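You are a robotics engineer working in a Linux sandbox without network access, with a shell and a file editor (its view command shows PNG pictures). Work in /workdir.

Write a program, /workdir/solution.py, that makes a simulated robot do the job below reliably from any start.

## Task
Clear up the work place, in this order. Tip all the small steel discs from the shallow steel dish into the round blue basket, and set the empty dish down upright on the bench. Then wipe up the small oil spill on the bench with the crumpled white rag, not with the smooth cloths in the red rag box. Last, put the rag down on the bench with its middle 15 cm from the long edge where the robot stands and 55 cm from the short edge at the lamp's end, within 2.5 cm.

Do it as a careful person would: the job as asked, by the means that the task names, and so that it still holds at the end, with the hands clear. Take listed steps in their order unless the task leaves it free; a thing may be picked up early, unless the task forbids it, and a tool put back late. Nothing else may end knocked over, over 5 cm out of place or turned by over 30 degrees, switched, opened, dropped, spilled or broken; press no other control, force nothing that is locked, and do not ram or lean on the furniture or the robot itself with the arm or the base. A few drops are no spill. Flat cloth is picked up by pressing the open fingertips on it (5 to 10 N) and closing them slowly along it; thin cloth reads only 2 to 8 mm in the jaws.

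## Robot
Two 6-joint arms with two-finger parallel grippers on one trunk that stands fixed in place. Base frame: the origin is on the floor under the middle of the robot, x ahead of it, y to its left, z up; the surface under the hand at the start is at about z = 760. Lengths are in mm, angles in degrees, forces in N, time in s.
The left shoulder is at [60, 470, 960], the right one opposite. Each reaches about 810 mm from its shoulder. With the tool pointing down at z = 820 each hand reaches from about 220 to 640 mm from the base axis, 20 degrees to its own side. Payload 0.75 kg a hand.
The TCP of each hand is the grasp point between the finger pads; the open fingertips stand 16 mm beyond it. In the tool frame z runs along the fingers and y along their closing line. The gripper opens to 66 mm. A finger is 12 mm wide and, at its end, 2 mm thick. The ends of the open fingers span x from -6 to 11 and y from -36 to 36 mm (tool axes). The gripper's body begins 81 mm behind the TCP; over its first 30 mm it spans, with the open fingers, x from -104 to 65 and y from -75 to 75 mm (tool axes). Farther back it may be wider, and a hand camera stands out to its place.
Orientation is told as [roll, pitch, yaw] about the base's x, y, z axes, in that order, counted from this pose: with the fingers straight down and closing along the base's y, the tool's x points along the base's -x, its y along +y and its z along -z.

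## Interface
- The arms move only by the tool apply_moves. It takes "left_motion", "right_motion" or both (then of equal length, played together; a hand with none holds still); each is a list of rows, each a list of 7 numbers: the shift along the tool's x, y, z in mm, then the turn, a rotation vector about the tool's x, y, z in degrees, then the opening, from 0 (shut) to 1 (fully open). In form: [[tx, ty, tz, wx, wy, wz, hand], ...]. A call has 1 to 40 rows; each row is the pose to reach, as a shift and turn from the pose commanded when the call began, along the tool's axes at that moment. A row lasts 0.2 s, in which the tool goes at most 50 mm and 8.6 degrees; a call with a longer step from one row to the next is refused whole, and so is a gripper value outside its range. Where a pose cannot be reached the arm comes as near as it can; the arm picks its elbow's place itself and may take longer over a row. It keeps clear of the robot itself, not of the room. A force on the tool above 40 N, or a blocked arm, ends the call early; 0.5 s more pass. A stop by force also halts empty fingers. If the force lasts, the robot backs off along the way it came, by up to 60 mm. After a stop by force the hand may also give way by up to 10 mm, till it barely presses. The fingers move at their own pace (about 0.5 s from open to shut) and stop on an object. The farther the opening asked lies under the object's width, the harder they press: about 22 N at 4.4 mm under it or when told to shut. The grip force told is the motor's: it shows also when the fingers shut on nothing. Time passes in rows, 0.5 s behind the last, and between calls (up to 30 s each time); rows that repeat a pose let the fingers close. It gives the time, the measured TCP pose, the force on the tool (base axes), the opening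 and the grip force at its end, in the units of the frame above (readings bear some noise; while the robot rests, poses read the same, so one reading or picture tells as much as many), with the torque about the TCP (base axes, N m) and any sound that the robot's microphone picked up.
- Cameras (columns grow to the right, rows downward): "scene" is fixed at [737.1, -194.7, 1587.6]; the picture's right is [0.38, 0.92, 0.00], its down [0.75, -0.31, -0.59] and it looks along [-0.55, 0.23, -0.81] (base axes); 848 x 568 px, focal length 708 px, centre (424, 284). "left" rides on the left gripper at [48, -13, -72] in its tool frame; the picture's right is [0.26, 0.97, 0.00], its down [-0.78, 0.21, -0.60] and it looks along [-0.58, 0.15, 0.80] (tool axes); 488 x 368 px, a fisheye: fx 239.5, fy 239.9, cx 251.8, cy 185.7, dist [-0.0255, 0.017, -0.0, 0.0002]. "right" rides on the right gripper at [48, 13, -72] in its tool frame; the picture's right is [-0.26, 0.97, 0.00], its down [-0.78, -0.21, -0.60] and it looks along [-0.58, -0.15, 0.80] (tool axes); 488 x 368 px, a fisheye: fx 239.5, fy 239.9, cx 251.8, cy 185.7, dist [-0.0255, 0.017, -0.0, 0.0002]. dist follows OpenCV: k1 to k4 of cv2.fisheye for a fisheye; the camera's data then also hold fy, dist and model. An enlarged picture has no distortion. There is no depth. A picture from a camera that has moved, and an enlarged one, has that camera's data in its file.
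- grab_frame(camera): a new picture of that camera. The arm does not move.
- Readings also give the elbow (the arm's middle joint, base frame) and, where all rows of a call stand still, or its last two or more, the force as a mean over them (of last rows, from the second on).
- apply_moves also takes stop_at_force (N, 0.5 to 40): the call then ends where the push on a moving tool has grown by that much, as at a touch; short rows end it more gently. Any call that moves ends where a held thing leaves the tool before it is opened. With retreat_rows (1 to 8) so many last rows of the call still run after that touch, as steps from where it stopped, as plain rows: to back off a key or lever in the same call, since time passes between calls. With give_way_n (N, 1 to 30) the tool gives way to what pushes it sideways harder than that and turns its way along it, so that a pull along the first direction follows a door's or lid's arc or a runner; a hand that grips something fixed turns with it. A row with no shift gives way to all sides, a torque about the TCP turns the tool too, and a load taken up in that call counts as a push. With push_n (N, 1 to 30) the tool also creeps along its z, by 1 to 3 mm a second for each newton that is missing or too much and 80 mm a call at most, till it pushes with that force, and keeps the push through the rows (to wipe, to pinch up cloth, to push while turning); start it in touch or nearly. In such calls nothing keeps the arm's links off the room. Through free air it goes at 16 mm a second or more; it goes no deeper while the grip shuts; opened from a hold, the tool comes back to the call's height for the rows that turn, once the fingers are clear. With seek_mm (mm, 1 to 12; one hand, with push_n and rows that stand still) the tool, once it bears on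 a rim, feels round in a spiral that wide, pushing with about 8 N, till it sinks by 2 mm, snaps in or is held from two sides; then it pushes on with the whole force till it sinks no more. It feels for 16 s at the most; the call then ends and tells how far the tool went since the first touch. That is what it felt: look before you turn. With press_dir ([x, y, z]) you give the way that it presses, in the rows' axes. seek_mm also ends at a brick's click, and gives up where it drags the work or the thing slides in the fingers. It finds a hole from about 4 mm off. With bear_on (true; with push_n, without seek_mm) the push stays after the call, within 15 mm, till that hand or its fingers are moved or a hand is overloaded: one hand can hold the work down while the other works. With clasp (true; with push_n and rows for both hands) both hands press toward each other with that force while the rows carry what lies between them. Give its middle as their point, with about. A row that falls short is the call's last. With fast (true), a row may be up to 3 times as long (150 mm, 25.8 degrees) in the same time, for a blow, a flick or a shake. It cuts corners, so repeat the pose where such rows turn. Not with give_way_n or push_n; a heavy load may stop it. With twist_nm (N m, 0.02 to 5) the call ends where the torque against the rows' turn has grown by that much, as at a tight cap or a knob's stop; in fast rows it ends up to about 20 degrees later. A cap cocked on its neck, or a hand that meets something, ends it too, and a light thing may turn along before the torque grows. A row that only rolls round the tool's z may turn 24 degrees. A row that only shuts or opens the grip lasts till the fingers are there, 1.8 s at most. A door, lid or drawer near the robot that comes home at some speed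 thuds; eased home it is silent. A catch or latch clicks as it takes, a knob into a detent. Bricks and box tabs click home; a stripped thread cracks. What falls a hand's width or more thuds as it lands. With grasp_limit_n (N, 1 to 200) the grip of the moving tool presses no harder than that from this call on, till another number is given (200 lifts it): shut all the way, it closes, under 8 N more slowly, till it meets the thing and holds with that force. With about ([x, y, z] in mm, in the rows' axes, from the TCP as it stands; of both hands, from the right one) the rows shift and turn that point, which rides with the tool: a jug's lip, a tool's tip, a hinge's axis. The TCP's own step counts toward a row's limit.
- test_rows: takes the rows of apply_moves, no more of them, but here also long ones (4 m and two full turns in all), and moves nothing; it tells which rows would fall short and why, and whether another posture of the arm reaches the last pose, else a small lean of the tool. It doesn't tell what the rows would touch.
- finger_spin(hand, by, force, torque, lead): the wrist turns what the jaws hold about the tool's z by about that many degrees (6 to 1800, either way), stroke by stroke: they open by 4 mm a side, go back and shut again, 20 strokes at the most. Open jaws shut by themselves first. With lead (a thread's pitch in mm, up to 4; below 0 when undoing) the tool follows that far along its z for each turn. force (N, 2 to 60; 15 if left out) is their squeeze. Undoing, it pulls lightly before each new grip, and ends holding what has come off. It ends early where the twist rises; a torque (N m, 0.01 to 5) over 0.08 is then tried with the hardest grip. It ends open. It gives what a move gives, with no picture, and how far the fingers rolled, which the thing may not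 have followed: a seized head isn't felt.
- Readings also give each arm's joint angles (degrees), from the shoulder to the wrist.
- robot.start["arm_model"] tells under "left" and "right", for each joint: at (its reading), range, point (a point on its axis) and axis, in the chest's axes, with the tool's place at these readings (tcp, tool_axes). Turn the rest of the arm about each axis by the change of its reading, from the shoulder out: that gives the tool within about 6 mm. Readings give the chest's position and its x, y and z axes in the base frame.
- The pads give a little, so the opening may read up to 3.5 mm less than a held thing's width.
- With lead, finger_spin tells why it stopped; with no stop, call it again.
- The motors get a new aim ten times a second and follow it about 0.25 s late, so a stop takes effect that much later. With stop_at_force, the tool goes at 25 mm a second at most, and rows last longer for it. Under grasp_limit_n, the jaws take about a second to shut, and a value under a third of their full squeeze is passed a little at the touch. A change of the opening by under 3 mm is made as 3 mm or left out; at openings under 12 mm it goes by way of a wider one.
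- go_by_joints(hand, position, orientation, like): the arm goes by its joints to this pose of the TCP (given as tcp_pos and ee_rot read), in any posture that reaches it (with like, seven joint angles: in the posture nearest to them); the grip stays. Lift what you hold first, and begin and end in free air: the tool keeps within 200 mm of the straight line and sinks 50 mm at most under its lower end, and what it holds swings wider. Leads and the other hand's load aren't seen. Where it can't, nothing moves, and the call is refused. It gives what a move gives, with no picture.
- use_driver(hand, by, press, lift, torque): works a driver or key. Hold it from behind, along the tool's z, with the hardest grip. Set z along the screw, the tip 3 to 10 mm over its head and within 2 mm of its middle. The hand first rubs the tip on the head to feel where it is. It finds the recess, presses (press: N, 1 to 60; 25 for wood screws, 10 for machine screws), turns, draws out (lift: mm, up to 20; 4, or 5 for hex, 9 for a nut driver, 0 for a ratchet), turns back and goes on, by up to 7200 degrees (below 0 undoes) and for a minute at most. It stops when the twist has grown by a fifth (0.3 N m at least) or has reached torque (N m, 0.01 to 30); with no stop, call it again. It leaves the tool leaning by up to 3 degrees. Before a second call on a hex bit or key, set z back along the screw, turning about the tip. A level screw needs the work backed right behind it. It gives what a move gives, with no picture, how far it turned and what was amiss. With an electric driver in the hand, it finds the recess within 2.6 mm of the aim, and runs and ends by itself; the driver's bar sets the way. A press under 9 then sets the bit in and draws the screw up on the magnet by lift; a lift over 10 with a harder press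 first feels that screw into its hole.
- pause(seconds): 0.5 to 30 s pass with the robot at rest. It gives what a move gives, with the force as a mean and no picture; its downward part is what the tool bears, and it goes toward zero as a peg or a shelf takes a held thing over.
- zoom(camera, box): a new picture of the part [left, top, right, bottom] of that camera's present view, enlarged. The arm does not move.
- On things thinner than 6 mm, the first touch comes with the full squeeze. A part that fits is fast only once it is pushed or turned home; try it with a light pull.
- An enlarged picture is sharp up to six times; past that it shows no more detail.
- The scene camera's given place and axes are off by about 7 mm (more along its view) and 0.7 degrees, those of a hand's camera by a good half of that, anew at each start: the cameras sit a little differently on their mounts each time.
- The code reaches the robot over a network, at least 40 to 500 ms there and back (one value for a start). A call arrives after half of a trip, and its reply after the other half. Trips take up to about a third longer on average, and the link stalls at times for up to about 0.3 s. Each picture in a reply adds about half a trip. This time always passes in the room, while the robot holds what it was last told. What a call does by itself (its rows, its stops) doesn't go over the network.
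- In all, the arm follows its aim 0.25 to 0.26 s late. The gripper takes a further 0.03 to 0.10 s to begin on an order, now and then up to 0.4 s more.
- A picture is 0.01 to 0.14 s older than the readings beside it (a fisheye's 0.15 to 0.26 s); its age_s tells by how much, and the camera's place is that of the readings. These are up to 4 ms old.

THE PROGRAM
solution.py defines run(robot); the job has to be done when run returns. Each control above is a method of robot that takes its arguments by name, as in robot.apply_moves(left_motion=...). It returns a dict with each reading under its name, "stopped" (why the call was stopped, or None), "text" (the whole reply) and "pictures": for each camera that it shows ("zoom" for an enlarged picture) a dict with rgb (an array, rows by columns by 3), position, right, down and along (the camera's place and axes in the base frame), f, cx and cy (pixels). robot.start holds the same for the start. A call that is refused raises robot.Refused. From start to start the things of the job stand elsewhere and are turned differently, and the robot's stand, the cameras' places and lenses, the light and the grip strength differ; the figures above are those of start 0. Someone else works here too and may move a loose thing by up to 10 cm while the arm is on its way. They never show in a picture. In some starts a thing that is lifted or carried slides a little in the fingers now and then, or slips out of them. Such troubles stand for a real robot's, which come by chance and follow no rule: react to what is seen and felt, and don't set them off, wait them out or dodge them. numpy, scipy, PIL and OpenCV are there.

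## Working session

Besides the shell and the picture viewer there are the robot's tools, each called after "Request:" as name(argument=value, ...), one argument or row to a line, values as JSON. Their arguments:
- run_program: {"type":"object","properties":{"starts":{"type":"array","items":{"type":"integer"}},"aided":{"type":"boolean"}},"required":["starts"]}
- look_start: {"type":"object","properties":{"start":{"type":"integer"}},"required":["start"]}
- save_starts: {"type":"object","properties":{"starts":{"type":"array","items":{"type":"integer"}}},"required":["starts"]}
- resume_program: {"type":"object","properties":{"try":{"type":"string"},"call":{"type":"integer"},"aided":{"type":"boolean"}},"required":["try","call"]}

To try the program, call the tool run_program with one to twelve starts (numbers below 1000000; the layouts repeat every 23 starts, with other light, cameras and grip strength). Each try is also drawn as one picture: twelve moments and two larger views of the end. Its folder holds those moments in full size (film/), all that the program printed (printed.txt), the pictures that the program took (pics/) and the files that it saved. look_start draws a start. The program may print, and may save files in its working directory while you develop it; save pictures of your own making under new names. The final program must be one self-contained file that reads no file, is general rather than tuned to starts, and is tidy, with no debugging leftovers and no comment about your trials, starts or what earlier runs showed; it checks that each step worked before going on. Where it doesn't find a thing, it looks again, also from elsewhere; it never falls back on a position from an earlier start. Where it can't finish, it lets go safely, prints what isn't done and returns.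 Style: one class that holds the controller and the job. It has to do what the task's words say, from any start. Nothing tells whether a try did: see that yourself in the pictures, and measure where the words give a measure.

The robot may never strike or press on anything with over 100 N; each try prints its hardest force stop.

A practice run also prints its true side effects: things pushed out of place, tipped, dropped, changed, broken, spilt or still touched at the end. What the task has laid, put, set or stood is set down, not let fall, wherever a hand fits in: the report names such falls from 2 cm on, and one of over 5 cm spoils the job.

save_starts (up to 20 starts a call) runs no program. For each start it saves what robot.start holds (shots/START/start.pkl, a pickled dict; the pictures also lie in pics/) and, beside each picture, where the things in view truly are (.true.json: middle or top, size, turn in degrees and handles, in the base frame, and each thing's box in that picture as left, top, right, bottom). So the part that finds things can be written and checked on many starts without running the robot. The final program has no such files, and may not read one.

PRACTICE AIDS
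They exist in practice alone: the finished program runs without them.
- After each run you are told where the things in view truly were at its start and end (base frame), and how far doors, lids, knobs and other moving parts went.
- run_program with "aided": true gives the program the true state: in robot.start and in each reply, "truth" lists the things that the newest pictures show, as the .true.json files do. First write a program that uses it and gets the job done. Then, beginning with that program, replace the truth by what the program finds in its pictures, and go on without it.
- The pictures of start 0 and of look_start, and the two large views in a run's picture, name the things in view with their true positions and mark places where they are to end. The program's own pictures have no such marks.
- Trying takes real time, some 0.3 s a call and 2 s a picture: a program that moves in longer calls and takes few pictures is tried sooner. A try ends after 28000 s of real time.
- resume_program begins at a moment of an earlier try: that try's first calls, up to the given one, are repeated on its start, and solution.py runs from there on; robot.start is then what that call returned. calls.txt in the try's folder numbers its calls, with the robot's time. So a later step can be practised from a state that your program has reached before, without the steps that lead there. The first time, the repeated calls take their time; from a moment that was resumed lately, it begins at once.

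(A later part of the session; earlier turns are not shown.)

```bash
cd /workdir; sed -n 420,860p dev/core.py
```

```text
            dark, bright = np.percentile(patch, [8, 60])
            finger = cv2.morphologyEx((patch < dark + 0.4 * (bright - dark)).astype(np.uint8), cv2.MORPH_OPEN,
                                      cv2.getStructuringElement(cv2.MORPH_ELLIPSE, (9, 9)))
            count, labels, stats, _ = cv2.connectedComponentsWithStats(finger)
            if count < 2 or bright - dark < 35:
                return
            pixels = np.argwhere(labels == 1 + stats[1:, cv2.CC_STAT_AREA].argmax())[:, ::-1]
            out = pixels @ unit(beyond - guess)
            seen.append((pixels[out > out.max() - 1.5].mean(0) + 0.5) / 4 + [left, top])

        def misfit(state):
            camera = SimpleNamespace(**{**vars(view), "pose": self.camera_pose(view, state)})
            tips = place(self.true_pose(view.hand, view.joints, view.read, state), corners)
            return (project(camera, tips) - seen).ravel()

        if self.fuse(misfit, ARM_STATE[view.hand] + MOUNT, gate=20):
            self.mount_known.add(view.hand)
            view.pose = self.camera_pose(view, self.state)

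    # Seeing

    def view_of(self, hand, picture):
        """A hand camera's picture with its true pose and the mask of what the hand hides."""
        read = self.read_pose(hand)
        given = frame(turn(turn_of(np.c_[picture["right"], picture["down"], picture["along"]])), picture["position"])
        view = SimpleNamespace(
            hand=hand, rgb=picture["rgb"], joints=self.read_joints(hand), read=read, seen=set(),
            mounted=np.linalg.inv(read) @ given, centre=np.array([picture["cx"], picture["cy"]]),
            focal=np.array([picture["f"], picture.get("fy", picture["f"])]),
            dist=picture["dist"] if picture.get("model") == "fisheye" else None)
        view.pose = self.camera_pose(view, self.state)
        if hand not in self.mount_known and view.dist is not None and self.opening[hand] == 1:
            self.fuse_fingertips(view)
        hidden = np.zeros(view.rgb.shape[:2], np.uint8)
        half = self.reading[hand + "_width"] / 2
        for side in (-1, 1):
            finger = [[x, side * (half + y), z] for low, high, thick, z in
                      ((-5, 9, 4, 18), (-18, 33, 35, -42), (-25, 30, 45, -62)) for x in (low, high) for y in (-1, thick)]
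            outline = project(view, place(self.tool(hand), finger)).clip(-1e4, 1e4)
            cv2.fillConvexPoly(hidden, cv2.convexHull(outline.astype(np.int32)), 1)
        margin = 9 if hand in self.mount_known else 35
        view.hidden = cv2.dilate(hidden, np.ones((margin, margin), np.uint8), borderValue=1) > 0
        if view.dist is not None:
            rows, cols = np.indices(hidden.shape)
            view.hidden |= (np.hypot(cols - view.centre[0], rows - view.centre[1]) > 245) | (rows > 0.9 * len(rows))
        view.colours = colours(view.rgb)
        return view

    def register(self, view, names):
        """Find these things in a picture and refine the map, and with it the picture's pose."""
        now, before = view.read, self.last_look[view.hand]
        moved = np.linalg.norm(now[:3, 3] - before[:3, 3]) + 3 * np.linalg.norm(turn_of(now[:3, :3] @ before[:3, :3].T))
        keep, index = np.exp(-0.02 - moved / 400), ARM_STATE[view.hand] + PLAY
        self.last_look[view.hand] = now
        self.state[index] *= keep
        self.cover[index, :] *= keep
        self.cover[:, index] *= keep
        self.cover[index, index] += (1 - keep ** 2) * PLAY_SPREAD ** 2
        view.pose = self.camera_pose(view, self.state)
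        for name in names:
            edges = self.find_rim(view, name) if name in RIMS else self.find_border(view, name)
            if edges is not None and self.fuse_edges(view, name, edges):
                view.seen.add(name)

    def find_border(self, view, name):
        red, green, _ = view.rgb.astype(np.float32).transpose(2, 0, 1)
        plain = cv2.erode((view.colours.bench & ~view.hidden).astype(np.uint8), np.ones((3, 3), np.uint8))
        lines = sight_lines(view, np.argwhere(plain)[::5, ::-1] + 0.5)
        top = on_level(view.pose, lines[lines @ view.pose[2, :3] < -0.3], BENCH_Z)
        if len(top) < 500:
            return None
        return border(edge_points(view, green - red, BENCH_Z, 5), 0 if name == "long" else -90, top)

    def find_rim(self, view, name):
        radius, z = RIMS[name]
        red, green, blue = view.rgb.astype(np.float32).transpose(2, 0, 1)
        edges = edge_points(view, red - green if name == "dish" else blue - green, z, 4)
        for share, centre, rim in circles(edges, radius):
            inner = self.sample(view, view.colours.white if name == "dish" else view.colours.blue,
                                [[*(centre + radius * part * heading(a)[:2]), z]
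                                 for a in range(0, 360, 10) for part in ((0.3, 0.6) if name == "dish" else (0.95,))])
            shown = self.sample(view, view.hidden, [[*(centre + radius * heading(a)[:2]), z] for a in range(0, 360, 10)])
            if len(inner) > 8 and inner.mean() > 0.5 and share > 0.6 * len(shown) / 36:
                rim.centre = centre
                return rim
        return None

    @staticmethod
    def sample(view, image, points):
        """An image's values at those of the points that the picture shows."""
        cols, rows = np.floor(project(view, points)).T
        shown = (rows >= 0) & (rows < image.shape[0]) & (cols >= 0) & (cols < image.shape[1])
        rows, cols = rows[shown].astype(int), cols[shown].astype(int)
        return image[rows, cols][~view.hidden[rows, cols]]

    @staticmethod
    def from_above(view, image, z):
        """An image laid onto the map's cells at the level z, and the mask of the cells that it shows."""
        points = np.dstack([CELLS, np.full(CELLS.shape[:2], z)])
        pixels = (project(view, points) - 0.5).astype(np.float32)
        shown = cv2.remap((~view.hidden).astype(np.uint8), pixels, None, cv2.INTER_NEAREST) > 0
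        steep = unit(points - view.pose[:3, 3])[..., 2] < -0.4
        return cv2.remap(image.astype(np.float32), pixels, None, cv2.INTER_LINEAR), shown & steep

    def take_in(self, hand, picture, names):
        view = self.view_of(hand, picture)
        self.register(view, names)
        bench, shown = self.from_above(view, view.colours.bench, BENCH_Z)
        self.bare |= shown & (bench > 0.5)
        return view

    def look(self, hand, names=("basket", "dish", "long", "short")):
        self.call("pause", seconds=0.5)
        return self.take_in(hand, self.robot.grab_frame(camera=hand)["pictures"][hand], names)

    def white_things(self, view, z, thinnest):
        white, shown = self.from_above(view, view.colours.white, z)
        bench = self.from_above(view, view.colours.bench, z)[0] > 0.5
        white = (white > 0.5) & shown & (self.inside("dish", CELLS) < -6) & (self.inside("long", CELLS) > -25)
        white = cv2.morphologyEx(white.astype(np.uint8), cv2.MORPH_CLOSE, disc(2)) > 0
        return patches(white, opened(white, thinnest / 2), 0.6 * thinnest, bench, shown)

    def rag_in(self, view, near=None):
        """The rag: a white patch that lies by itself on the bench and is smaller than a sheet of paper."""
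        least = 7000 if near is None else 2500
        for thinnest in (40, 24):
            found = [patch for patch in self.white_things(view, BENCH_Z + 8, thinnest)
                     if least < patch.area < 24000 and patch.on_bench > 0.5 + 0.2 * (near is None)
                     and (near is None or np.linalg.norm(patch.centre - near) < 160)]
            if found:
                return max(found, key=lambda patch: patch.area * patch.on_bench ** 2)
        return None

    def oil_in(self, view):
        """Patches that are yellower than the bench, and the mask of the cells that could be judged."""
        light, shown = self.from_above(view, (view.rgb / 255.0) ** 2.2, BENCH_Z)
        bench = (self.from_above(view, view.colours.bench, BENCH_Z)[0] > 0.5) & shown
        white = self.from_above(view, view.colours.white, BENCH_Z)[0] > 0.5
        if bench.sum() < 500:
            return [], bench
        red, green, blue = cv2.GaussianBlur(light, (0, 0), 0.8).transpose(2, 0, 1)
        usual = np.median((green - red)[bench])
        yellow = (green - blue - np.median((green - blue)[bench]) / usual * (green - red)) / usual
        shown &= ~grown(opened(white, 14), 12) & (self.inside("basket", CELLS) < 0) & (self.inside("long", CELLS) > 8)
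        oil = shown & (yellow > 0.12) & (green + blue - 2 * red < 1.75 * usual)
        return [patch for patch in patches(oil, grown(opened(oil, 2), 4), 2, bench | white, shown)
                if patch.on_bench > 0.6], shown

    def room(self, without=None):
        """For each cell, the distance to the nearest thing; a dish at `without` does not count."""
        free = cv2.morphologyEx(self.bare.astype(np.uint8), cv2.MORPH_CLOSE, np.ones((5, 5), np.uint8)) > 0
        if without is not None:
            free |= np.linalg.norm(CELLS - without, axis=2) < RIMS["dish"][0] + 10
        free &= (self.inside("basket", CELLS) < -2) & (CELLS[..., 0] > PLATFORM_X)
        return cv2.distanceTransform(free.astype(np.uint8), cv2.DIST_L2, 5) * CELL

    @staticmethod
    def clearance(room, points):
        """How far points stay from the things on the bench and from the robot's platform."""
        cells = ((points[:, :2] - CELLS[0, 0]) / CELL).astype(int).clip(0, np.array(room.shape) - 1)
        above = points[:, 2] - np.where(points[:, 0] < PLATFORM_X + 10, PLATFORM_Z, CLUTTER_Z)
        return np.maximum(room[tuple(cells.T)], above).min()

    # Moving

    def call(self, control, **arguments):
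        self.reading = getattr(self.robot, control)(**arguments)
        return not self.reading["stopped"]

    def travel(self, hand, pose):
        """Go by the joints, with an empty hand, to a pose in free air."""
        joints = self.joints_for(hand, pose)
        if joints is None:
            return False
        self.aim[hand] = aim = self.forward(hand, joints)[0]
        angles = Rotation.from_matrix(aim[:3, :3] @ FINGERS_DOWN).as_euler("xyz", degrees=True)
        if not self.call("go_by_joints", hand=hand, position=aim[:3, 3].tolist(), orientation=angles.tolist(),
                         like=np.insert(joints, 2, 0).tolist()):
            self.aim[hand] = self.read_pose(hand)
            raise RuntimeError(f"the {hand} arm was stopped on its way")
        return True

    def play(self, hand, aims, openings=None, **options):
        """Send commanded poses as rows; tells whether they ran to their end."""
        openings = [self.opening[hand]] * len(aims) if openings is None else openings
        for first in range(0, len(aims), 40):
            rows, back = [], np.linalg.inv(self.aim[hand])
            for aim, opening in zip(aims[first:first + 40], openings[first:]):
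                step = back @ aim
                rows.append([*step[:3, 3].tolist(), *turn_of(step[:3, :3]).tolist(), float(opening)])
            done = self.call("apply_moves", **{hand + "_motion": rows}, **options)
            self.aim[hand], self.opening[hand] = aim, opening
            if not done:
                self.aim[hand] = self.read_pose(hand)
                return False
            if "push_n" in options:
                self.aim[hand] = shifted(aim, UP * (self.read_pose(hand)[2, 3] - aim[2, 3]))
        return True

    def aims_along(self, hand, poses, step, step_turn=6.0):
        """The commands that lead the tool on straight lines through these poses."""
        aims, joints, last = [self.aim[hand]], self.read_joints(hand), self.tool(hand)
        for pose in poses:
            path = self.joint_path(hand, between(last, pose, 40, 8), joints)
            if path is None:
                raise RuntimeError(f"the {hand} arm cannot reach that far")
            joints, last = path[-1], pose
            aims += between(aims[-1], self.forward(hand, joints)[0], step, step_turn)
        return aims[1:]

    def move(self, hand, poses, step=30.0, step_turn=6.0, opening=None):
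        aims = self.aims_along(hand, poses, step, step_turn)
        if not self.play(hand, aims, None if opening is None else [opening] * len(aims)):
            raise RuntimeError(f"the {hand} arm was stopped: {self.reading['stopped']}")

    def nudge(self, hand, by, step=10.0):
        """Shift the command, whatever the soft joints have made of it so far."""
        return self.play(hand, between(self.aim[hand], shifted(self.aim[hand], by), step, 6))

    def settle(self, hand, position, within, weights=(1, 1, 1)):
        """Make up for the joints' give until the tool is at a position."""
        for _ in range(3):
            miss = (position - self.tool(hand)[:3, 3]) * weights
            if np.linalg.norm(miss) < within:
                break
            self.nudge(hand, miss)

    def press(self, hand, force, aims, openings=None):
        """Play rows while the tool bears down on the bench."""
        return self.play(hand, aims, openings, push_n=force, press_dir=(-self.aim[hand][2, :3]).tolist())

    def set_jaws(self, hand, opening, rows=4):
        openings = [*np.linspace(self.opening[hand], opening, rows + 1)[1:], opening, opening]
        self.play(hand, [self.aim[hand]] * len(openings), openings)

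    def park(self, hand):
        self.travel(hand, tool_at((300, 330 if hand == "left" else -330), BENCH_Z + 290))

    # The job

    def survey(self):
        """Map the bench, and learn the left arm's errors on the way."""
        for hand in ARM_STATE:
            self.take_in(hand, self.robot.start["pictures"][hand], ("basket", "dish", "long"))
        self.park("right")
        edge = self.where("long")[0] if "long" in self.mapped else PLATFORM_X
        for x, y, height, yaw, pitch in ((150, 400, 270, 70, 0), (130, 380, 200, 10, 15), (140, 170, 190, -55, 10),
                                         (120, 170, 220, 0, 15)):
            self.travel("left", tool_at((edge + x, y), BENCH_Z + height, yaw, pitch))
            self.look("left")

    def reaching(self, hand, xy, height):
        """The tool's pose over a place, in the arm's own plane and leaning no more than it must."""
        away = xy - self.shoulder(hand)[:2]
        for pitch in (0, -8, -16, -24):
            pose = tool_at(xy, BENCH_Z + height, np.degrees(np.arctan2(away[1], away[0])), pitch)
            if self.joints_for(hand, shifted(pose, [*unit(away) * 20, 0])) is not None:
                return pose
        raise RuntimeError(f"a thing lies out of the {hand} arm's reach")

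    def look_down_on(self, hand, xy, height=220.0, swing=0.0):
        """Look at a place so that it shows just over the gap between the open fingers."""
        away, side = xy - self.shoulder(hand)[:2], -1 if hand == "left" else 1
        for pitch in (0, -10, -20, -30):
            pose = tool_at((0, 0), BENCH_Z + height, np.degrees(np.arctan2(away[1], away[0])) + swing, pitch)
            camera, line = place(pose, [48, 13 * side, -72]), pose[:3, :3] @ [-0.3, -0.1 * side, 1]
            if self.travel(hand, shifted(pose, [*(xy - camera[:2] - line[:2] * (BENCH_Z - camera[2]) / line[2]), 0])):
                break
        return self.look(hand)

    def grip_side(self, xy, room, liked):
        """The side of a dish at xy where the hand has most room: (score, heading)."""
        best = (-np.inf, None)
        for side in range(0, 181, 15):
            pose = dish_at(xy, side) @ dish_grip()
            score = min(self.clearance(room, place(pose, HAND)), 25) - abs(side - liked) / 30
            if score > best[0] and all(self.at_ease("left", shifted(pose, UP * up)) for up in (0, 130)):
                best = (score, side)
        return best

    def grasp_dish(self):
        """Take the dish by its wall; returns the dish's pose."""
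        grip, side = dish_grip(), None
        for _ in range(4):
            centre = self.where("dish")
            if side is None:
                side = self.grip_side(centre, self.room(centre), 105)[1]
                hover = dish_at(centre, side) @ grip @ frame(np.eye(3), [0, 0, -45])
                self.travel("left", shifted(hover, UP * 80))
            hover = dish_at(centre, side) @ grip @ frame(np.eye(3), [0, 0, -45])
            self.move("left", [hover], step=15, opening=DISH_OPENING / FULL_OPENING)
            view = self.look("left", ("basket", "dish", "long"))
            if "dish" in view.seen and np.linalg.norm(self.where("dish") - centre) < 12:
                break
        pose = dish_at(self.where("dish"), side) @ grip
        self.nudge("left", pose[:3, 3] + 7 * UP - self.tool("left")[:3, 3], step=8)
        self.settle("left", pose[:3, 3], 6, (1, 1, 0))
        self.press("left", 2, [self.aim["left"]] * 6)
        self.set_jaws("left", 0)
        return self.tool("left") @ np.linalg.inv(grip)

    def pour_poses(self, side, toward, tilts):
        """Tool poses that tilt the dish over its lip at `side`, as low over the basket as is safe."""
        poses, lip = [], RIMS["dish"][0] * heading(side) + UP * (RIMS["dish"][1] - BENCH_Z)
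        for tilt in tilts:
            axes = turn(np.cross(UP, heading(toward)) * tilt) @ turn(UP * (toward - side))
            dish = frame(axes, np.r_[self.where("basket"), 0] - 12 * heading(toward) * tilt / 90 - axes @ lip)
            tool = dish @ dish_grip()
            poses.append(shifted(tool, UP * max(CLUTTER_Z + 15 - place(tool, HAND)[:, 2].min(),
                                                RIMS["basket"][1] + 22 - place(dish, DISH)[:, 2].min())))
        return poses

    def plan_pour(self):
        for first in (0, 15, 30, 45):
            for side in (-135, -120, -105, -90):
                for toward in (45, 55, 35, 65, 80):
                    poses = self.pour_poses(side, toward, range(first, 121, 5))
                    path = self.joint_path("left", [shifted(poses[0], UP * 35), *poses], None)
                    if path and self.joint_path("left", [shifted(pose, UP * 35) for pose in poses], path[0]):
                        return poses
        raise RuntimeError("the basket is out of reach")

    def empty_dish(self):
        grip = dish_grip()
        dish = self.grasp_dish()
        self.move("left", [shifted(dish, UP * 115) @ grip], step=10)
        self.look("left", ("basket", "long"))
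        poses = self.plan_pour()
        self.move("left", [shifted(poses[0], UP * 30)], step=15, step_turn=5)
        self.move("left", poses[:-8], step=15, step_turn=5)
        self.look("left", ())
        self.move("left", poses[-8:], step=8, step_turn=1.7)
        self.look("left", ())
        self.move("left", [shifted(pose, UP * 35) for pose in poses[::-1]], step=30, step_turn=7)
        spot = self.goal() + [80, 165]
        side = self.grip_side(spot, self.room(), 150)[1]
        self.move("left", [dish_at(spot, side, 115) @ grip], step=25)
        self.move("left", [dish_at(spot, side, 6) @ grip], step=12)
        self.press("left", 2, [self.aim["left"]] * 6)
        self.set_jaws("left", DISH_OPENING / FULL_OPENING)
        self.nudge("left", -60 * self.aim["left"][:3, 2] + 10 * UP)
        self.nudge("left", 90 * UP, 25)
        self.set_jaws("left", 1)
        self.look_down_on("left", spot, 170)
        self.look_down_on("left", self.where("basket"))

    def find_rag(self, hand, near):
        for _ in range(3):
            rag = self.rag_in(self.look_down_on(hand, near), near)
            if rag is not None and rag.cut < 0.1:
                return rag
            if rag is not None:
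                near = rag.centre
        raise RuntimeError("the rag was not found")

    def pinch_rag(self, hand, rag):
        pose = self.reaching(hand, rag.centre, 70)
        self.move(hand, [pose], step=35)
        self.look(hand)
        self.move(hand, [shifted(pose, UP * -44)], step=10)
        self.press(hand, 6, [self.aim[hand]] * 6)
        self.press(hand, 7, [self.aim[hand]] * 15, np.r_[np.linspace(1, 0, 13)[1:], 0, 0, 0])
        self.nudge(hand, UP * 125, 20)
        self.look(hand)

    def lay_rag(self, hand, xy):
        pose = self.reaching(hand, xy, 130)
        self.move(hand, [pose], step=25)
        self.move(hand, [shifted(pose, UP * -106)], step=15)
        self.settle(hand, pose[:3, 3], 6, (1, 1, 0))
        self.set_jaws(hand, 1, 6)
        self.nudge(hand, UP * 110, 20)

    def wipe(self, oil, margin=12.0):
        """Rub the held rag to and fro over these points in close lanes."""
        pose = self.reaching("right", oil.mean(0), TIP_LENGTH + 3)
        across = pose[:2, 1]
        along = np.array([across[1], -across[0]])
        depth, width = (oil - pose[:2, 3]) @ along, (oil - pose[:2, 3]) @ across
        corners = []
        for lane, level in enumerate(np.arange(depth.min() - margin / 2, depth.max() + margin, 6.0)):
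            near = width[np.abs(depth - level) <= np.abs(depth - level).min() + margin]
            ends = [near.min() - margin, near.max() + margin][::1 if lane % 2 else -1]
            corners += [shifted(pose, [*(level * along + end * across), 0]) for end in ends]
        self.move("right", [shifted(corners[0], UP * 100), shifted(corners[0], UP * 6)], step=25)
        self.press("right", 6, [self.aim["right"]] * 5)
        rise = self.aim["right"][2, 3] - self.aims_along("right", corners[:1], 50)[-1][2, 3]
        aims = [shifted(aim, UP * rise) for aim in self.aims_along("right", corners, 14)]
        for first in range(0, len(aims), 40):
            self.press("right", 6, [shifted(aim, UP * (self.aim["right"][2, 3] - aims[max(first - 1, 0)][2, 3])) for aim in aims[first:first + 40]])
        self.nudge("right", UP * 125, 25)

    def close_view(self, hand, xy):
        """An enlarged picture of the bench round a place."""
        view = self.look(hand, ("basket", "long"))
        pixels = project(view, [[*(xy + 75 * heading(angle)[:2]), BENCH_Z] for angle in range(0, 360, 30)])
        box = np.r_[pixels.min(0), pixels.max(0)].clip(0, np.tile(view.rgb.shape[1::-1], 2))
        return self.view_of(hand, self.robot.zoom(camera=hand, box=box.astype(int).tolist())["pictures"]["zoom"])

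    def wipe_up(self):
        self.park("left")
        edge = self.where("long")[0]
        for x, y, height, yaw, pitch in ((150, -100, 190, 45, 5), (130, -130, 190, 0, 18)):
            self.travel("right", tool_at((edge + x, y), BENCH_Z + height, yaw, pitch))
            view = self.look("right", ("basket", "long"))
        spill = max(self.oil_in(view)[0], key=lambda patch: patch.area)
        rag = self.rag_in(view)
        print("spill", spill.centre, spill.area, "rag", rag.centre, rag.area, rag.on_bench, rag.cut)
        self.pinch_rag("right", self.find_rag("right", rag.centre))
        for _ in range(4):
            self.wipe(spill.points)
            self.move("right", [tool_at(spill.centre + [25, -115], BENCH_Z + 135)])
            print("left over", [(p.centre, p.area) for p in self.oil_in(self.close_view("right", spill.centre))[0]])
        spot = np.array([edge + 85, 0])
        self.lay_rag("right", spot)
        self.park("right")
        return spot

    def put_away(self, near):
        rag = self.find_rag("left", near)
        print("rag", rag.centre, rag.area, rag.on_bench, rag.cut)
        self.pinch_rag("left", rag)
        self.lay_rag("left", self.goal())
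        rag = self.find_rag("left", self.goal())
        print("rag", rag.centre, rag.area, rag.on_bench, rag.cut, "off", rag.centre - self.goal())
        self.park("left")

    def goal(self):
        inward = np.array([heading(self.state[SKEW] + angle)[:2] for angle in (0, -90)])
        return np.linalg.solve(inward, np.r_[self.where("long"), self.where("short")] + [145, 545])

    def run(self):
        self.survey()
        self.empty_dish()
        self.put_away(self.wipe_up())


def run(robot):
    ClearUp(robot).run()
```

```bash
cd /workdir; cat dev/wrap.py dev/replay.py dev/sheet.py; cat runs/009_start19/printed.txt | cut -c1-220 | head -220
```

```text
# ---- development logging ----
import pickle, traceback, time
np.set_printoptions(precision=1, suppress=True, linewidth=200)
class Logged:
    def __init__(s, robot):
        s.r = robot; s.start = robot.start; s.Refused = robot.Refused; s.log = [dict(robot.start, call='start', args={})]; s.job = None; s.n = 0
    def __getattr__(s, name):
        def f(**a):
            import sys
            fr = sys._getframe(1); who = []
            while fr and len(who) < 2:
                if fr.f_code.co_name not in ('call', 'play', 'f', 'move', '<listcomp>'): who.append(fr.f_code.co_name)
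                fr = fr.f_back
            r = getattr(s.r, name)(**a); s.n += 1
            s.log.append(dict(r, call=name, args=a, state=s.job.state.copy()))
            if 'time_s' in r and name != 'pause':
                h = a.get('hand') or ('left' if 'left_motion' in a else 'right'); j = s.job; old = j.reading; j.reading = r
                t = j.tool(h); j.reading = old
                extra = [l for l in r['text'].split('\n') if l and not l.startswith(('left_', 'right_', 'chest', 'time_s', 'left joints', 'right joints'))]
                print(f"#{s.n} {r['time_s']:5.1f} {'<'.join(who):24s} {h[0]} true", t[:3, 3], 'read', r[h + '_tcp_pos'], 'F', np.round(r[h + '_contact_force']), 'w', r[h + '_width'], r[h + '_gripper_force'], r['stopped'] or '', ' | '.join(extra)[:200])
            return r
        return f
def run(robot):
    L = Logged(robot); job = L.job = ClearUp(L)
    reg = job.register
    def register(view, names):
        reg(view, names)
        print(f"   pic#{L.n} {view.hand} saw", sorted(view.seen), 'basket', job.where('basket'), 'dish', job.where('dish'), 'goal', job.goal(), 'skew', job.state[SKEW].round(1))
    job.register = register
    try: job.run()
    except Exception: print(traceback.format_exc())
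    finally: pickle.dump(L.log, open('log.pkl', 'wb'))
import pickle,glob,numpy as np,core
from core import *
np.set_printoptions(precision=1,suppress=True,linewidth=200)
def log(run): return pickle.load(open(glob.glob(f'/workdir/runs/{run}/log.pkl')[0],'rb'))
class End(Exception): pass
class Replay:
    Refused=KeyError
    def __init__(s,L): s.L=L; s.start=L[0]; s.i=0
    def __getattr__(s,n):
        def f(**a):
            s.i+=1
            if s.i>=len(s.L) or s.L[s.i]['call']!=n: raise End(f'{s.i} {n}')
            return s.L[s.i]
        return f
def views(run,names=("basket","dish","long","short")):
    """Re-run the filter over the logged pictures; yields (index, job, view, truth)."""
    L=log(run); j=ClearUp(Replay(L))
    for h in ARM_STATE: yield 0,j,j.take_in(h,L[0]['pictures'][h],('basket','dish','long')),L[0].get('truth')
    for i,r in enumerate(L[1:],1):
        if 'left_tcp_pos' in r:
            j.reading=r
            for h in ARM_STATE: j.opening[h]=1 if r[h+'_width']>64 else r[h+'_width']/66
        if r['call']=='grab_frame' and r['args']['camera']!='scene':
            h=r['args']['camera']; held=h=='left' and j.opening[h]<.2
            yield i,j,j.take_in(h,r['pictures'][h],[n for n in names if not(held and n=='dish')]),r.get('truth')
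        if r['call']=='zoom' and r['args']['camera']!='scene': yield i,j,j.view_of(r['args']['camera'],r['pictures']['zoom']),r.get('truth')
import sys,glob,cv2,numpy as np,os
# sheet.py rundir cols height [filter substrings or index range a:b]
d=sys.argv[1]; cols=int(sys.argv[2]); H=int(sys.argv[3]); sel=sys.argv[4:]
fs=sorted(glob.glob(f'/workdir/runs/{d}*/pics/*.png'))
def keep(f):
    b=os.path.basename(f); n=int(b.split('_')[0])
    if not sel: return n>0
    for s in sel:
        if ':' in s:
            a,c=s.split(':')
            if int(a)<=n<=int(c): return True
        elif s.isdigit():
            if n==int(s): return True
        elif s in b: return True
    return False
fs=[f for f in fs if keep(f)]
W=int(H*1.36); ims=[]
for f in fs:
    im=cv2.imread(f); k=min(H/im.shape[0],W/im.shape[1]); im=cv2.resize(im,None,fx=k,fy=k,interpolation=cv2.INTER_AREA if k<1 else cv2.INTER_CUBIC)
    o=np.zeros((H,W,3),np.uint8); o[:im.shape[0],:im.shape[1]]=im[:H,:W]; cv2.putText(o,os.path.basename(f)[:-4],(4,16),0,.55,(0,255,255),2); ims.append(o)
while len(ims)%cols: ims.append(np.zeros((H,W,3),np.uint8))
cv2.imwrite('/workdir/dev/t.png',np.vstack([np.hstack(ims[i:i+cols]) for i in range(0,len(ims),cols)]))
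print(len(fs))
   pic#0 left saw ['basket', 'dish', 'long'] basket [485.8  93.8] dish [289.5 139.1] goal [ 381.9 -548.7] skew -0.5
   pic#0 right saw ['basket', 'dish', 'long'] basket [485.   80.5] dish [288.8 121.9] goal [ 390.9 -543.7] skew 0.2
#1   2.7 travel<park              r true [ 301.4 -328.1 1043.8] read [299.2, -323.9, 1042.3] F [11.  8.  6.] w 66.0 0.1  
#2   4.3 travel<survey            l true [ 395.9  398.7 1020.2] read [395.7, 403.8, 1022.6] F [15. -3.  5.] w 66.0 0.0  
   pic#4 left saw ['long', 'short'] basket [486.4  79.3] dish [291.3 125.5] goal [394.6 298.4] skew -1.1
#5   7.5 travel<survey            l true [376.  380.6 959.8] read [376.0, 383.7, 961.9] F [2. 0. 5.] w 66.0 0.1  
   pic#7 left saw ['dish', 'long'] basket [487.   83.3] dish [291.9 129.4] goal [394.8 306.4] skew -1.0
#8  10.5 travel<survey            l true [382.3 173.1 944. ] read [385.4, 176.7, 947.3] F [-13.  13.  -4.] w 66.0 0.0  
   pic#10 left saw ['basket', 'dish', 'long'] basket [488.3  83.7] dish [292.4 129.5] goal [394.7 313.9] skew -0.9
#11  13.6 travel<survey            l true [365.2 168.2 962.1] read [368.8, 174.9, 963.8] F [ 15. -13.   0.] w 66.0 0.1  
   pic#13 left saw ['basket', 'dish', 'long'] basket [487.8  83.1] dish [291.9 129.1] goal [394.1 311.3] skew -0.9
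#14  16.8 travel<grasp_dish        l true [327.3 193.9 891.7] read [330.3, 199.2, 892.7] F [15. -8. -2.] w 66.0 0.0  
#15  18.7 grasp_dish<empty_dish    l true [328.7 194.3 824.5] read [331.8, 199.4, 825.7] F [ 3. -2.  5.] w 44.0 0.1  
   pic#17 left saw ['long'] basket [487.5  84.2] dish [291.5 129.7] goal [393.3 311.2] skew -0.8
#18  21.2 grasp_dish<empty_dish    l true [325.8 196.1 822.2] read [331.1, 199.8, 823.1] F [-9.  5.  2.] w 44.0 0.0  
   pic#20 left saw ['long'] basket [487.5  84.2] dish [291.5 129.7] goal [393.3 311.1] skew -0.8
#21  23.8 grasp_dish<empty_dish    l true [326.2 195.9 822.2] read [331.5, 199.6, 823.1] F [-6.  4.  4.] w 44.0 0.0  
   pic#23 left saw ['long'] basket [487.5  84.2] dish [291.5 129.7] goal [393.3 311.1] skew -0.8
#24  26.2 grasp_dish<empty_dish    l true [326.2 196.1 822.1] read [331.5, 199.7, 823.1] F [-6.  2.  3.] w 44.0 0.1  
   pic#26 left saw ['long'] basket [487.5  84.2] dish [291.5 129.7] goal [393.3 311.1] skew -0.8
#27  29.4 nudge<grasp_dish         l true [316.6 181.2 790.3] read [322.2, 184.5, 791.3] F [-10.   8.   5.] w 44.0 0.0  
#28  31.3 press<grasp_dish         l true [317.5 180.  784.6] read [323.1, 183.3, 785.6] F [-8.  7.  5.] w 44.0 0.1  
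#29  33.9 set_jaws<grasp_dish      l true [318.1 178.9 784.7] read [323.7, 182.2, 785.7] F [-6.  4.  5.] w 1.9 32.9  
#30  37.0 empty_dish<run           l true [312.9 184.9 885.5] read [318.2, 188.6, 886.5] F [ -2.   1. -10.] w 1.9 33.3  
   pic#32 left saw ['long'] basket [487.5  84.1] dish [291.5 129.7] goal [393.3 311.1] skew -0.8
#33  44.3 empty_dish<run           l true [391.4  50.2 892. ] read [398.5, 54.8, 894.1] F [-10.  17.  -3.] w 1.9 33.1  
#34  49.3 empty_dish<run           l true [438.2  95.3 928. ] read [443.9, 100.8, 929.4] F [-16.   5.   1.] w 1.9 33.1  
   pic#36 left saw [] basket [487.5  84.1] dish [291.5 129.7] goal [393.3 311.1] skew -0.8
#37  56.3 empty_dish<run           l true [479.7 134.1 943.5] read [483.9, 140.0, 945.2] F [-21.   5.   6.] w 1.9 32.8  heard: thud, thud, thud
   pic#39 left saw [] basket [487.5  84.1] dish [291.5 129.7] goal [393.3 311.1] skew -0.8
#40  63.6 empty_dish<run           l true [392.3  48.4 899.6] read [398.8, 52.8, 902.1] F [-5. 10.  0.] w 1.9 32.9  
#41  68.1 empty_dish<run           l true [429.8 514.2 896.7] read [429.7, 519.6, 898.2] F [-12.  -6.  -2.] w 1.9 33.4  
#42  70.8 empty_dish<run           l true [434.5 515.4 793.9] read [435.0, 520.6, 795.4] F [3. 3. 8.] w 1.9 32.8  
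#43  72.7 press<empty_dish         l true [434.9 515.2 793.6] read [435.4, 520.5, 795.1] F [ 1.  2. 11.] w 1.9 32.7  
#44  75.6 set_jaws<empty_dish      l true [435.  515.  793.7] read [435.5, 520.3, 795.2] F [ 1.  2. -0.] w 43.7 0.1  
#45  77.7 nudge<empty_dish         l true [413.8 532.1 844.8] read [413.7, 537.2, 846.3] F [10.  4. -7.] w 43.7 0.1  
#46  79.1 nudge<empty_dish         l true [412.7 531.9 930.5] read [412.1, 537.1, 932.0] F [ -0.  -2. -10.] w 43.7 0.1  
#47  81.2 set_jaws<empty_dish      l true [412.8 532.8 933. ] read [412.2, 538.0, 934.5] F [-2. -2. -8.] w 65.7 0.0  
#48  82.6 travel<look_down_on      l true [444.9 465.5 925.5] read [445.4, 471.3, 927.3] F [-15.  -1.  -4.] w 65.7 0.0  
   pic#50 left saw ['dish'] basket [487.5  84.1] dish [475.9 473.1] goal [393.3 311.4] skew -0.8
#51  86.2 travel<look_down_on      l true [446.8 101.2 971.5] read [452.2, 107.0, 971.2] F [-22.  21.  -8.] w 65.7 0.0  
   pic#53 left saw ['basket', 'long'] basket [488.5  83.4] dish [476.8 472.5] goal [394.2 312.3] skew -0.8
#54  90.0 travel<park              l true [ 301.7  328.5 1043.8] read [304.5, 333.7, 1044.7] F [11. -7.  7.] w 65.7 0.1  
#55  91.8 travel<wipe_up           r true [ 393.1 -103.4  943.2] read [390.4, -105.7, 942.6] F [-15. -17.  -5.] w 66.0 0.2  
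   pic#57 right saw ['long'] basket [490.7  85.6] dish [476.9 474.6] goal [394.7 313.9] skew -0.4
#58  94.7 travel<wipe_up           r true [ 375.3 -129.3  936.8] read [374.6, -128.7, 937.9] F [11. 11.  3.] w 66.0 0.1  
   pic#60 right saw ['long'] basket [490.9  85.8] dish [476.9 474.8] goal [394.7 313.9] skew -0.3
spill [340.1   0.1] 2312.0 rag [ 358.6 -146.4] 17156.0 0.823051948051948 0.13474025974025972
#61  97.9 travel<look_down_on      r true [ 320.9 -164.1  966.5] read [318.2, -164.2, 965.7] F [12. 13.  3.] w 66.0 0.0  
   pic#63 right saw ['basket', 'long'] basket [489.3  82.5] dish [477.8 472.1] goal [394.2 310.6] skew -0.6
#64 101.2 pinch_rag<wipe_up        r true [ 351.8 -147.4  829.5] read [352.7, -149.8, 829.3] F [2. 2. 5.] w 66.0 0.1  
   pic#66 right saw [] basket [489.3  82.5] dish [477.8 472.1] goal [394.2 310.6] skew -0.6
#67 104.5 pinch_rag<wipe_up        r true [ 352.7 -147.2  784.6] read [353.7, -149.6, 785.3] F [2. 3. 5.] w 66.0 0.2  
#68 106.4 press<pinch_rag          r true [ 353.3 -146.3  776.8] read [354.5, -148.8, 777.6] F [-3. -6. 16.] w 66.0 0.1  
#69 117.6 press<pinch_rag          r true [ 354.7 -146.2  776.9] read [355.9, -148.8, 777.7] F [-1. -1. 12.] w 1.9 33.1  
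#70 119.7 nudge<pinch_rag          r true [ 349.9 -152.6  876.9] read [349.6, -154.0, 876.6] F [-2. -1. -9.] w 1.6 33.2  
   pic#72 right saw [] basket [489.3  82.5] dish [477.8 472.1] goal [394.2 310.6] skew -0.6
#73 123.9 wipe<wipe_up             r true [302.8 -18.1 779.4] read [304.9, -19.6, 780.7] F [1. 3. 4.] w 1.9 33.2  
#74 125.5 press<wipe               r true [303.2 -17.3 776.4] read [305.4, -18.9, 777.7] F [-1. -2. 14.] w 1.6 32.8  
#75 134.3 press<wipe               r true [315.9   9.1 776.5] read [318.3, 7.9, 777.8] F [ -4. -19.   9.] w 1.6 32.9  
#76 143.0 press<wipe               r true [338.1  43.1 776.6] read [341.2, 42.9, 778.2] F [-16. -27.  10.] w 1.6 32.8  
#77 144.3 press<wipe               r true [363.9  31.  776.5] read [367.2, 30.8, 778.3] F [-5.  3. 10.] w 1.9 32.9  
#78 146.0 nudge<wipe               r true [372.9  20.7 880.1] read [376.0, 20.9, 881.6] F [ -9. -12.  -4.] w 1.6 33.0  
#79 148.7 wipe_up<run              r true [ 363.6 -116.8  874.5] read [363.8, -118.1, 874.7] F [13. 16. -3.] w 1.6 33.3  
   pic#81 right saw [] basket [489.3  82.5] dish [477.8 472.1] goal [394.2 310.6] skew -0.6
left over [(array([338.5,   5.5]), np.float64(1460.0))]
#83 154.1 wipe<wipe_up             r true [302.7 -18.1 782.3] read [304.4, -19.4, 783.9] F [3. 5. 6.] w 1.6 33.0  
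#84 155.8 press<wipe               r true [303.1 -16.9 777.2] read [304.9, -18.2, 778.8] F [-0. -0. 11.] w 1.6 32.5  
#85 164.5 press<wipe               r true [314.3   9.9 776.4] read [316.4, 9.0, 778.1] F [ -6. -20.   8.] w 1.6 33.2  
#86 173.2 press<wipe               r true [337.9  42.7 776.3] read [340.7, 42.8, 778.2] F [-12. -23.  11.] w 1.6 33.2  
#87 174.5 press<wipe               r true [364.7  29.8 776.2] read [367.6, 29.8, 778.3] F [-6. -1.  9.] w 1.6 33.1  
#88 176.3 nudge<wipe               r true [371.1  19.9 875.6] read [373.9, 20.3, 877.3] F [-10. -14.  -5.] w 1.6 32.6  
#89 179.0 wipe_up<run              r true [ 360.5 -116.2  874.4] read [360.3, -117.3, 874.9] F [13. 16. -2.] w 1.6 32.3  
   pic#91 right saw [] basket [489.3  82.5] dish [477.8 472.1] goal [394.2 310.6] skew -0.6
left over [(array([306.8, -70. ]), np.float64(60.0)), (array([339.8,   6.3]), np.float64(104.0))]
#93 184.4 wipe<wipe_up             r true [302.3 -17.9 783. ] read [304.0, -19.2, 784.6] F [3. 4. 4.] w 1.6 33.4  
#94 186.1 press<wipe               r true [302.9 -17.1 776.5] read [304.7, -18.4, 778.1] F [-2. -4. 15.] w 1.6 33.1  
#95 194.8 press<wipe               r true [310.6  11.3 776.5] read [312.7, 10.4, 778.2] F [ -7. -19.   9.] w 1.6 33.3  
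#96 203.4 press<wipe               r true [335.9  45.  776.3] read [338.7, 45.1, 778.3] F [-14. -22.  10.] w 1.6 32.8  
#97 204.7 press<wipe               r true [367.  28. 776.] read [369.9, 28.0, 778.1] F [-14. -14.   9.] w 1.6 33.0  
#98 206.6 nudge<wipe               r true [372.2  20.3 876. ] read [375.0, 20.8, 877.8] F [-10. -15.  -7.] w 1.6 33.1  
#99 209.3 wipe_up<run              r true [ 363.4 -116.1  874.3] read [363.3, -117.1, 874.9] F [13. 15. -2.] w 1.6 32.8  
   pic#101 right saw [] basket [489.3  82.5] dish [477.8 472.1] goal [394.2 310.6] skew -0.6
left over []
#103 214.6 wipe<wipe_up             r true [300.1 -17.7 782.2] read [301.8, -18.9, 783.8] F [3. 4. 6.] w 1.6 33.3  
#104 216.3 press<wipe               r true [300.2 -17.2 775.9] read [302.0, -18.5, 777.6] F [ 2.  5. 16.] w 1.6 32.7  
#105 225.0 press<wipe               r true [312.9   9.4 776.1] read [314.9, 8.5, 777.8] F [ -6. -20.  10.] w 1.6 32.6  
#106 233.7 press<wipe               r true [336.8  42.8 775.8] read [339.5, 42.9, 777.8] F [-17. -28.  11.] w 1.6 32.7  
#107 235.0 press<wipe               r true [362.4  30.1 775.8] read [365.3, 30.1, 777.9] F [-13. -12.   9.] w 1.6 32.9  
#108 236.7 nudge<wipe               r true [369.4  17.9 865.9] read [372.1, 18.3, 867.6] F [-2. -4. -7.] w 1.6 32.9  
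#109 239.4 wipe_up<run              r true [ 360.8 -117.   876.1] read [360.6, -118.0, 876.7] F [12. 16. -1.] w 1.6 33.1  
   pic#111 right saw [] basket [489.3  82.5] dish [477.8 472.1] goal [394.2 310.6] skew -0.6
left over [(array([322.7, -66.3]), np.float64(232.0))]
#113 244.2 lay_rag<wipe_up          r true [325.9  -4.8 881.5] read [327.1, -5.4, 882.8] F [-11. -22.  -2.] w 1.6 33.4  
#114 246.5 lay_rag<wipe_up          r true [326.8  -2.3 780.3] read [328.8, -3.2, 782.1] F [3. 5. 4.] w 1.6 33.6  
#115 249.2 set_jaws<lay_rag         r true [325.1  -2.3 777.5] read [327.1, -3.2, 779.3] F [2. 5. 4.] w 66.0 0.1  
#116 251.1 nudge<lay_rag            r true [324.2  -6.7 863.6] read [325.4, -7.2, 864.9] F [-2. -3. -8.] w 66.0 0.1  
#117 253.1 travel<park              r true [ 302.9 -327.1 1043.6] read [300.1, -324.5, 1041.0] F [11.  7.  4.] w 66.0 0.0  
#118 254.8 travel<look_down_on      l true [295.6  29.6 972.9] read [303.4, 35.6, 974.9] F [-11.  21.  -6.] w 65.7 0.1  
   pic#120 left saw ['basket', 'long'] basket [488.8  82.9] dish [477.3 472.5] goal [394.2 310.8] skew -0.7
rag [324.3 -10.9] 7292.0 1.0 0.0
#121 258.2 pinch_rag<put_away       l true [320.7  -5.5 821.9] read [325.8, -0.5, 822.1] F [-12.  20.   1.] w 65.7 0.0  
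   pic#123 left saw [] basket [488.8  82.9] dish [477.3 472.5] goal [394.2 310.8] skew -0.7
#124 261.4 pinch_rag<put_away       l true [323.5 -10.2 783.1] read [329.3, -5.5, 783.9] F [ 2. -5.  5.] w 65.7 0.0  
#125 263.3 press<pinch_rag          l true [324.4 -11.8 777.3] read [330.2, -7.1, 778.1] F [ 2. -5. 14.] w 65.7 0.0  
#126 273.1 press<pinch_rag          l true [320.3 -15.3 777. ] read [326.2, -10.7, 777.8] F [ 0. -7. 11.] w 2.5 32.9  
#127 275.2 nudge<pinch_rag          l true [321.3  -6.7 868.1] read [327.0, -1.8, 868.9] F [-3.  3. -9.] w 2.5 33.5  
   pic#129 left saw [] basket [488.8  82.9] dish [477.3 472.5] goal [394.2 310.8] skew -0.7
#130 280.2 lay_rag<put_away         l true [392.8 311.6 873.5] read [393.3, 317.5, 873.7] F [15. -7. -3.] w 2.5 32.5  
#131 282.5 lay_rag<put_away         l true [396.3 310.7 782.1] read [397.0, 316.4, 782.4] F [ 4. -1.  7.] w 2.5 32.9  
#132 309.4 set_jaws<lay_rag         l true [396.4 310.9 781.6] read [397.1, 316.6, 781.9] F [1. 0. 1.] w 66.0 0.0  
#133 311.3 nudge<lay_rag            l true [387.7 313.8 876. ] read [388.2, 319.7, 876.1] F [-2.  2. -9.] w 66.0 0.0  
#134 312.4 travel<look_down_on      l true [349.8 315.  965.5] read [350.2, 320.6, 965.3] F [ -1.   0. -10.] w 66.0 0.0  
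   pic#136 left saw ['dish', 'long'] basket [488.8  83. ] dish [476.1 472.3] goal [394.4 311.2] skew -0.8
rag [403.  314.3] 5496.0 1.0 0.0 off [8.6 3.2]
#137 315.4 travel<park              l true [ 300.8  330.6 1037.9] read [301.8, 334.7, 1037.6] F [ 1.  1. -9.] w 66.0 0.0  
```

View /workdir/start0/pics/000_scene.png

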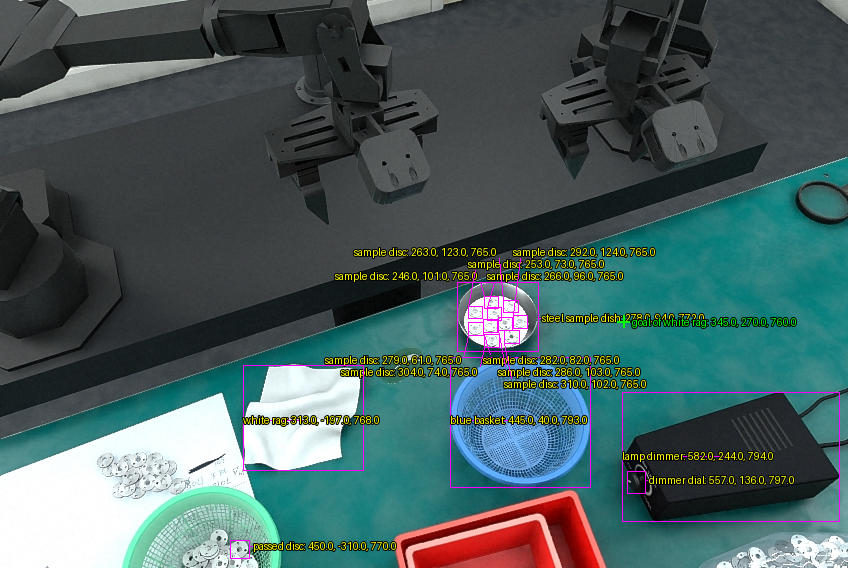

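```bash
cd /workdir; python3 dev/sheet.py 009_start19 5 250; ls runs/009_start19 runs/009_start19/pics | head -100; nproc; free -g
```

```text
30
runs/009_start19:
calls.txt
film
film.png
log.pkl
pics
printed.txt
solution.py

runs/009_start19/pics:
000_left.json
000_left.png
000_right.json
000_right.png
000_scene.json
000_scene.png
005_left.json
005_left.png
008_left.json
008_left.png
012_left.json
012_left.png
015_left.json
015_left.png
020_left.json
020_left.png
024_left.json
024_left.png
027_left.json
027_left.png
030_left.json
030_left.png
038_left.json
038_left.png
044_left.json
044_left.png
048_left.json
048_left.png
063_left.json
063_left.png
066_left.json
066_left.png
071_right.json
071_right.png
075_right.json
075_right.png
078_right.json
078_right.png
082_right.json
082_right.png
089_right.json
089_right.png
101_right.json
101_right.png
102_zoom.json
102_zoom.png
114_right.json
114_right.png
115_zoom.json
115_zoom.png
127_right.json
127_right.png
128_zoom.json
128_zoom.png
139_right.json
139_right.png
140_zoom.json
140_zoom.png
149_left.json
149_left.png
152_left.json
152_left.png
159_left.json
159_left.png
167_left.json
167_left.png
2
               total        used        free      shared  buff/cache   available
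Mem:               3           0           3           0           0           3
Swap:              0           0           0
```

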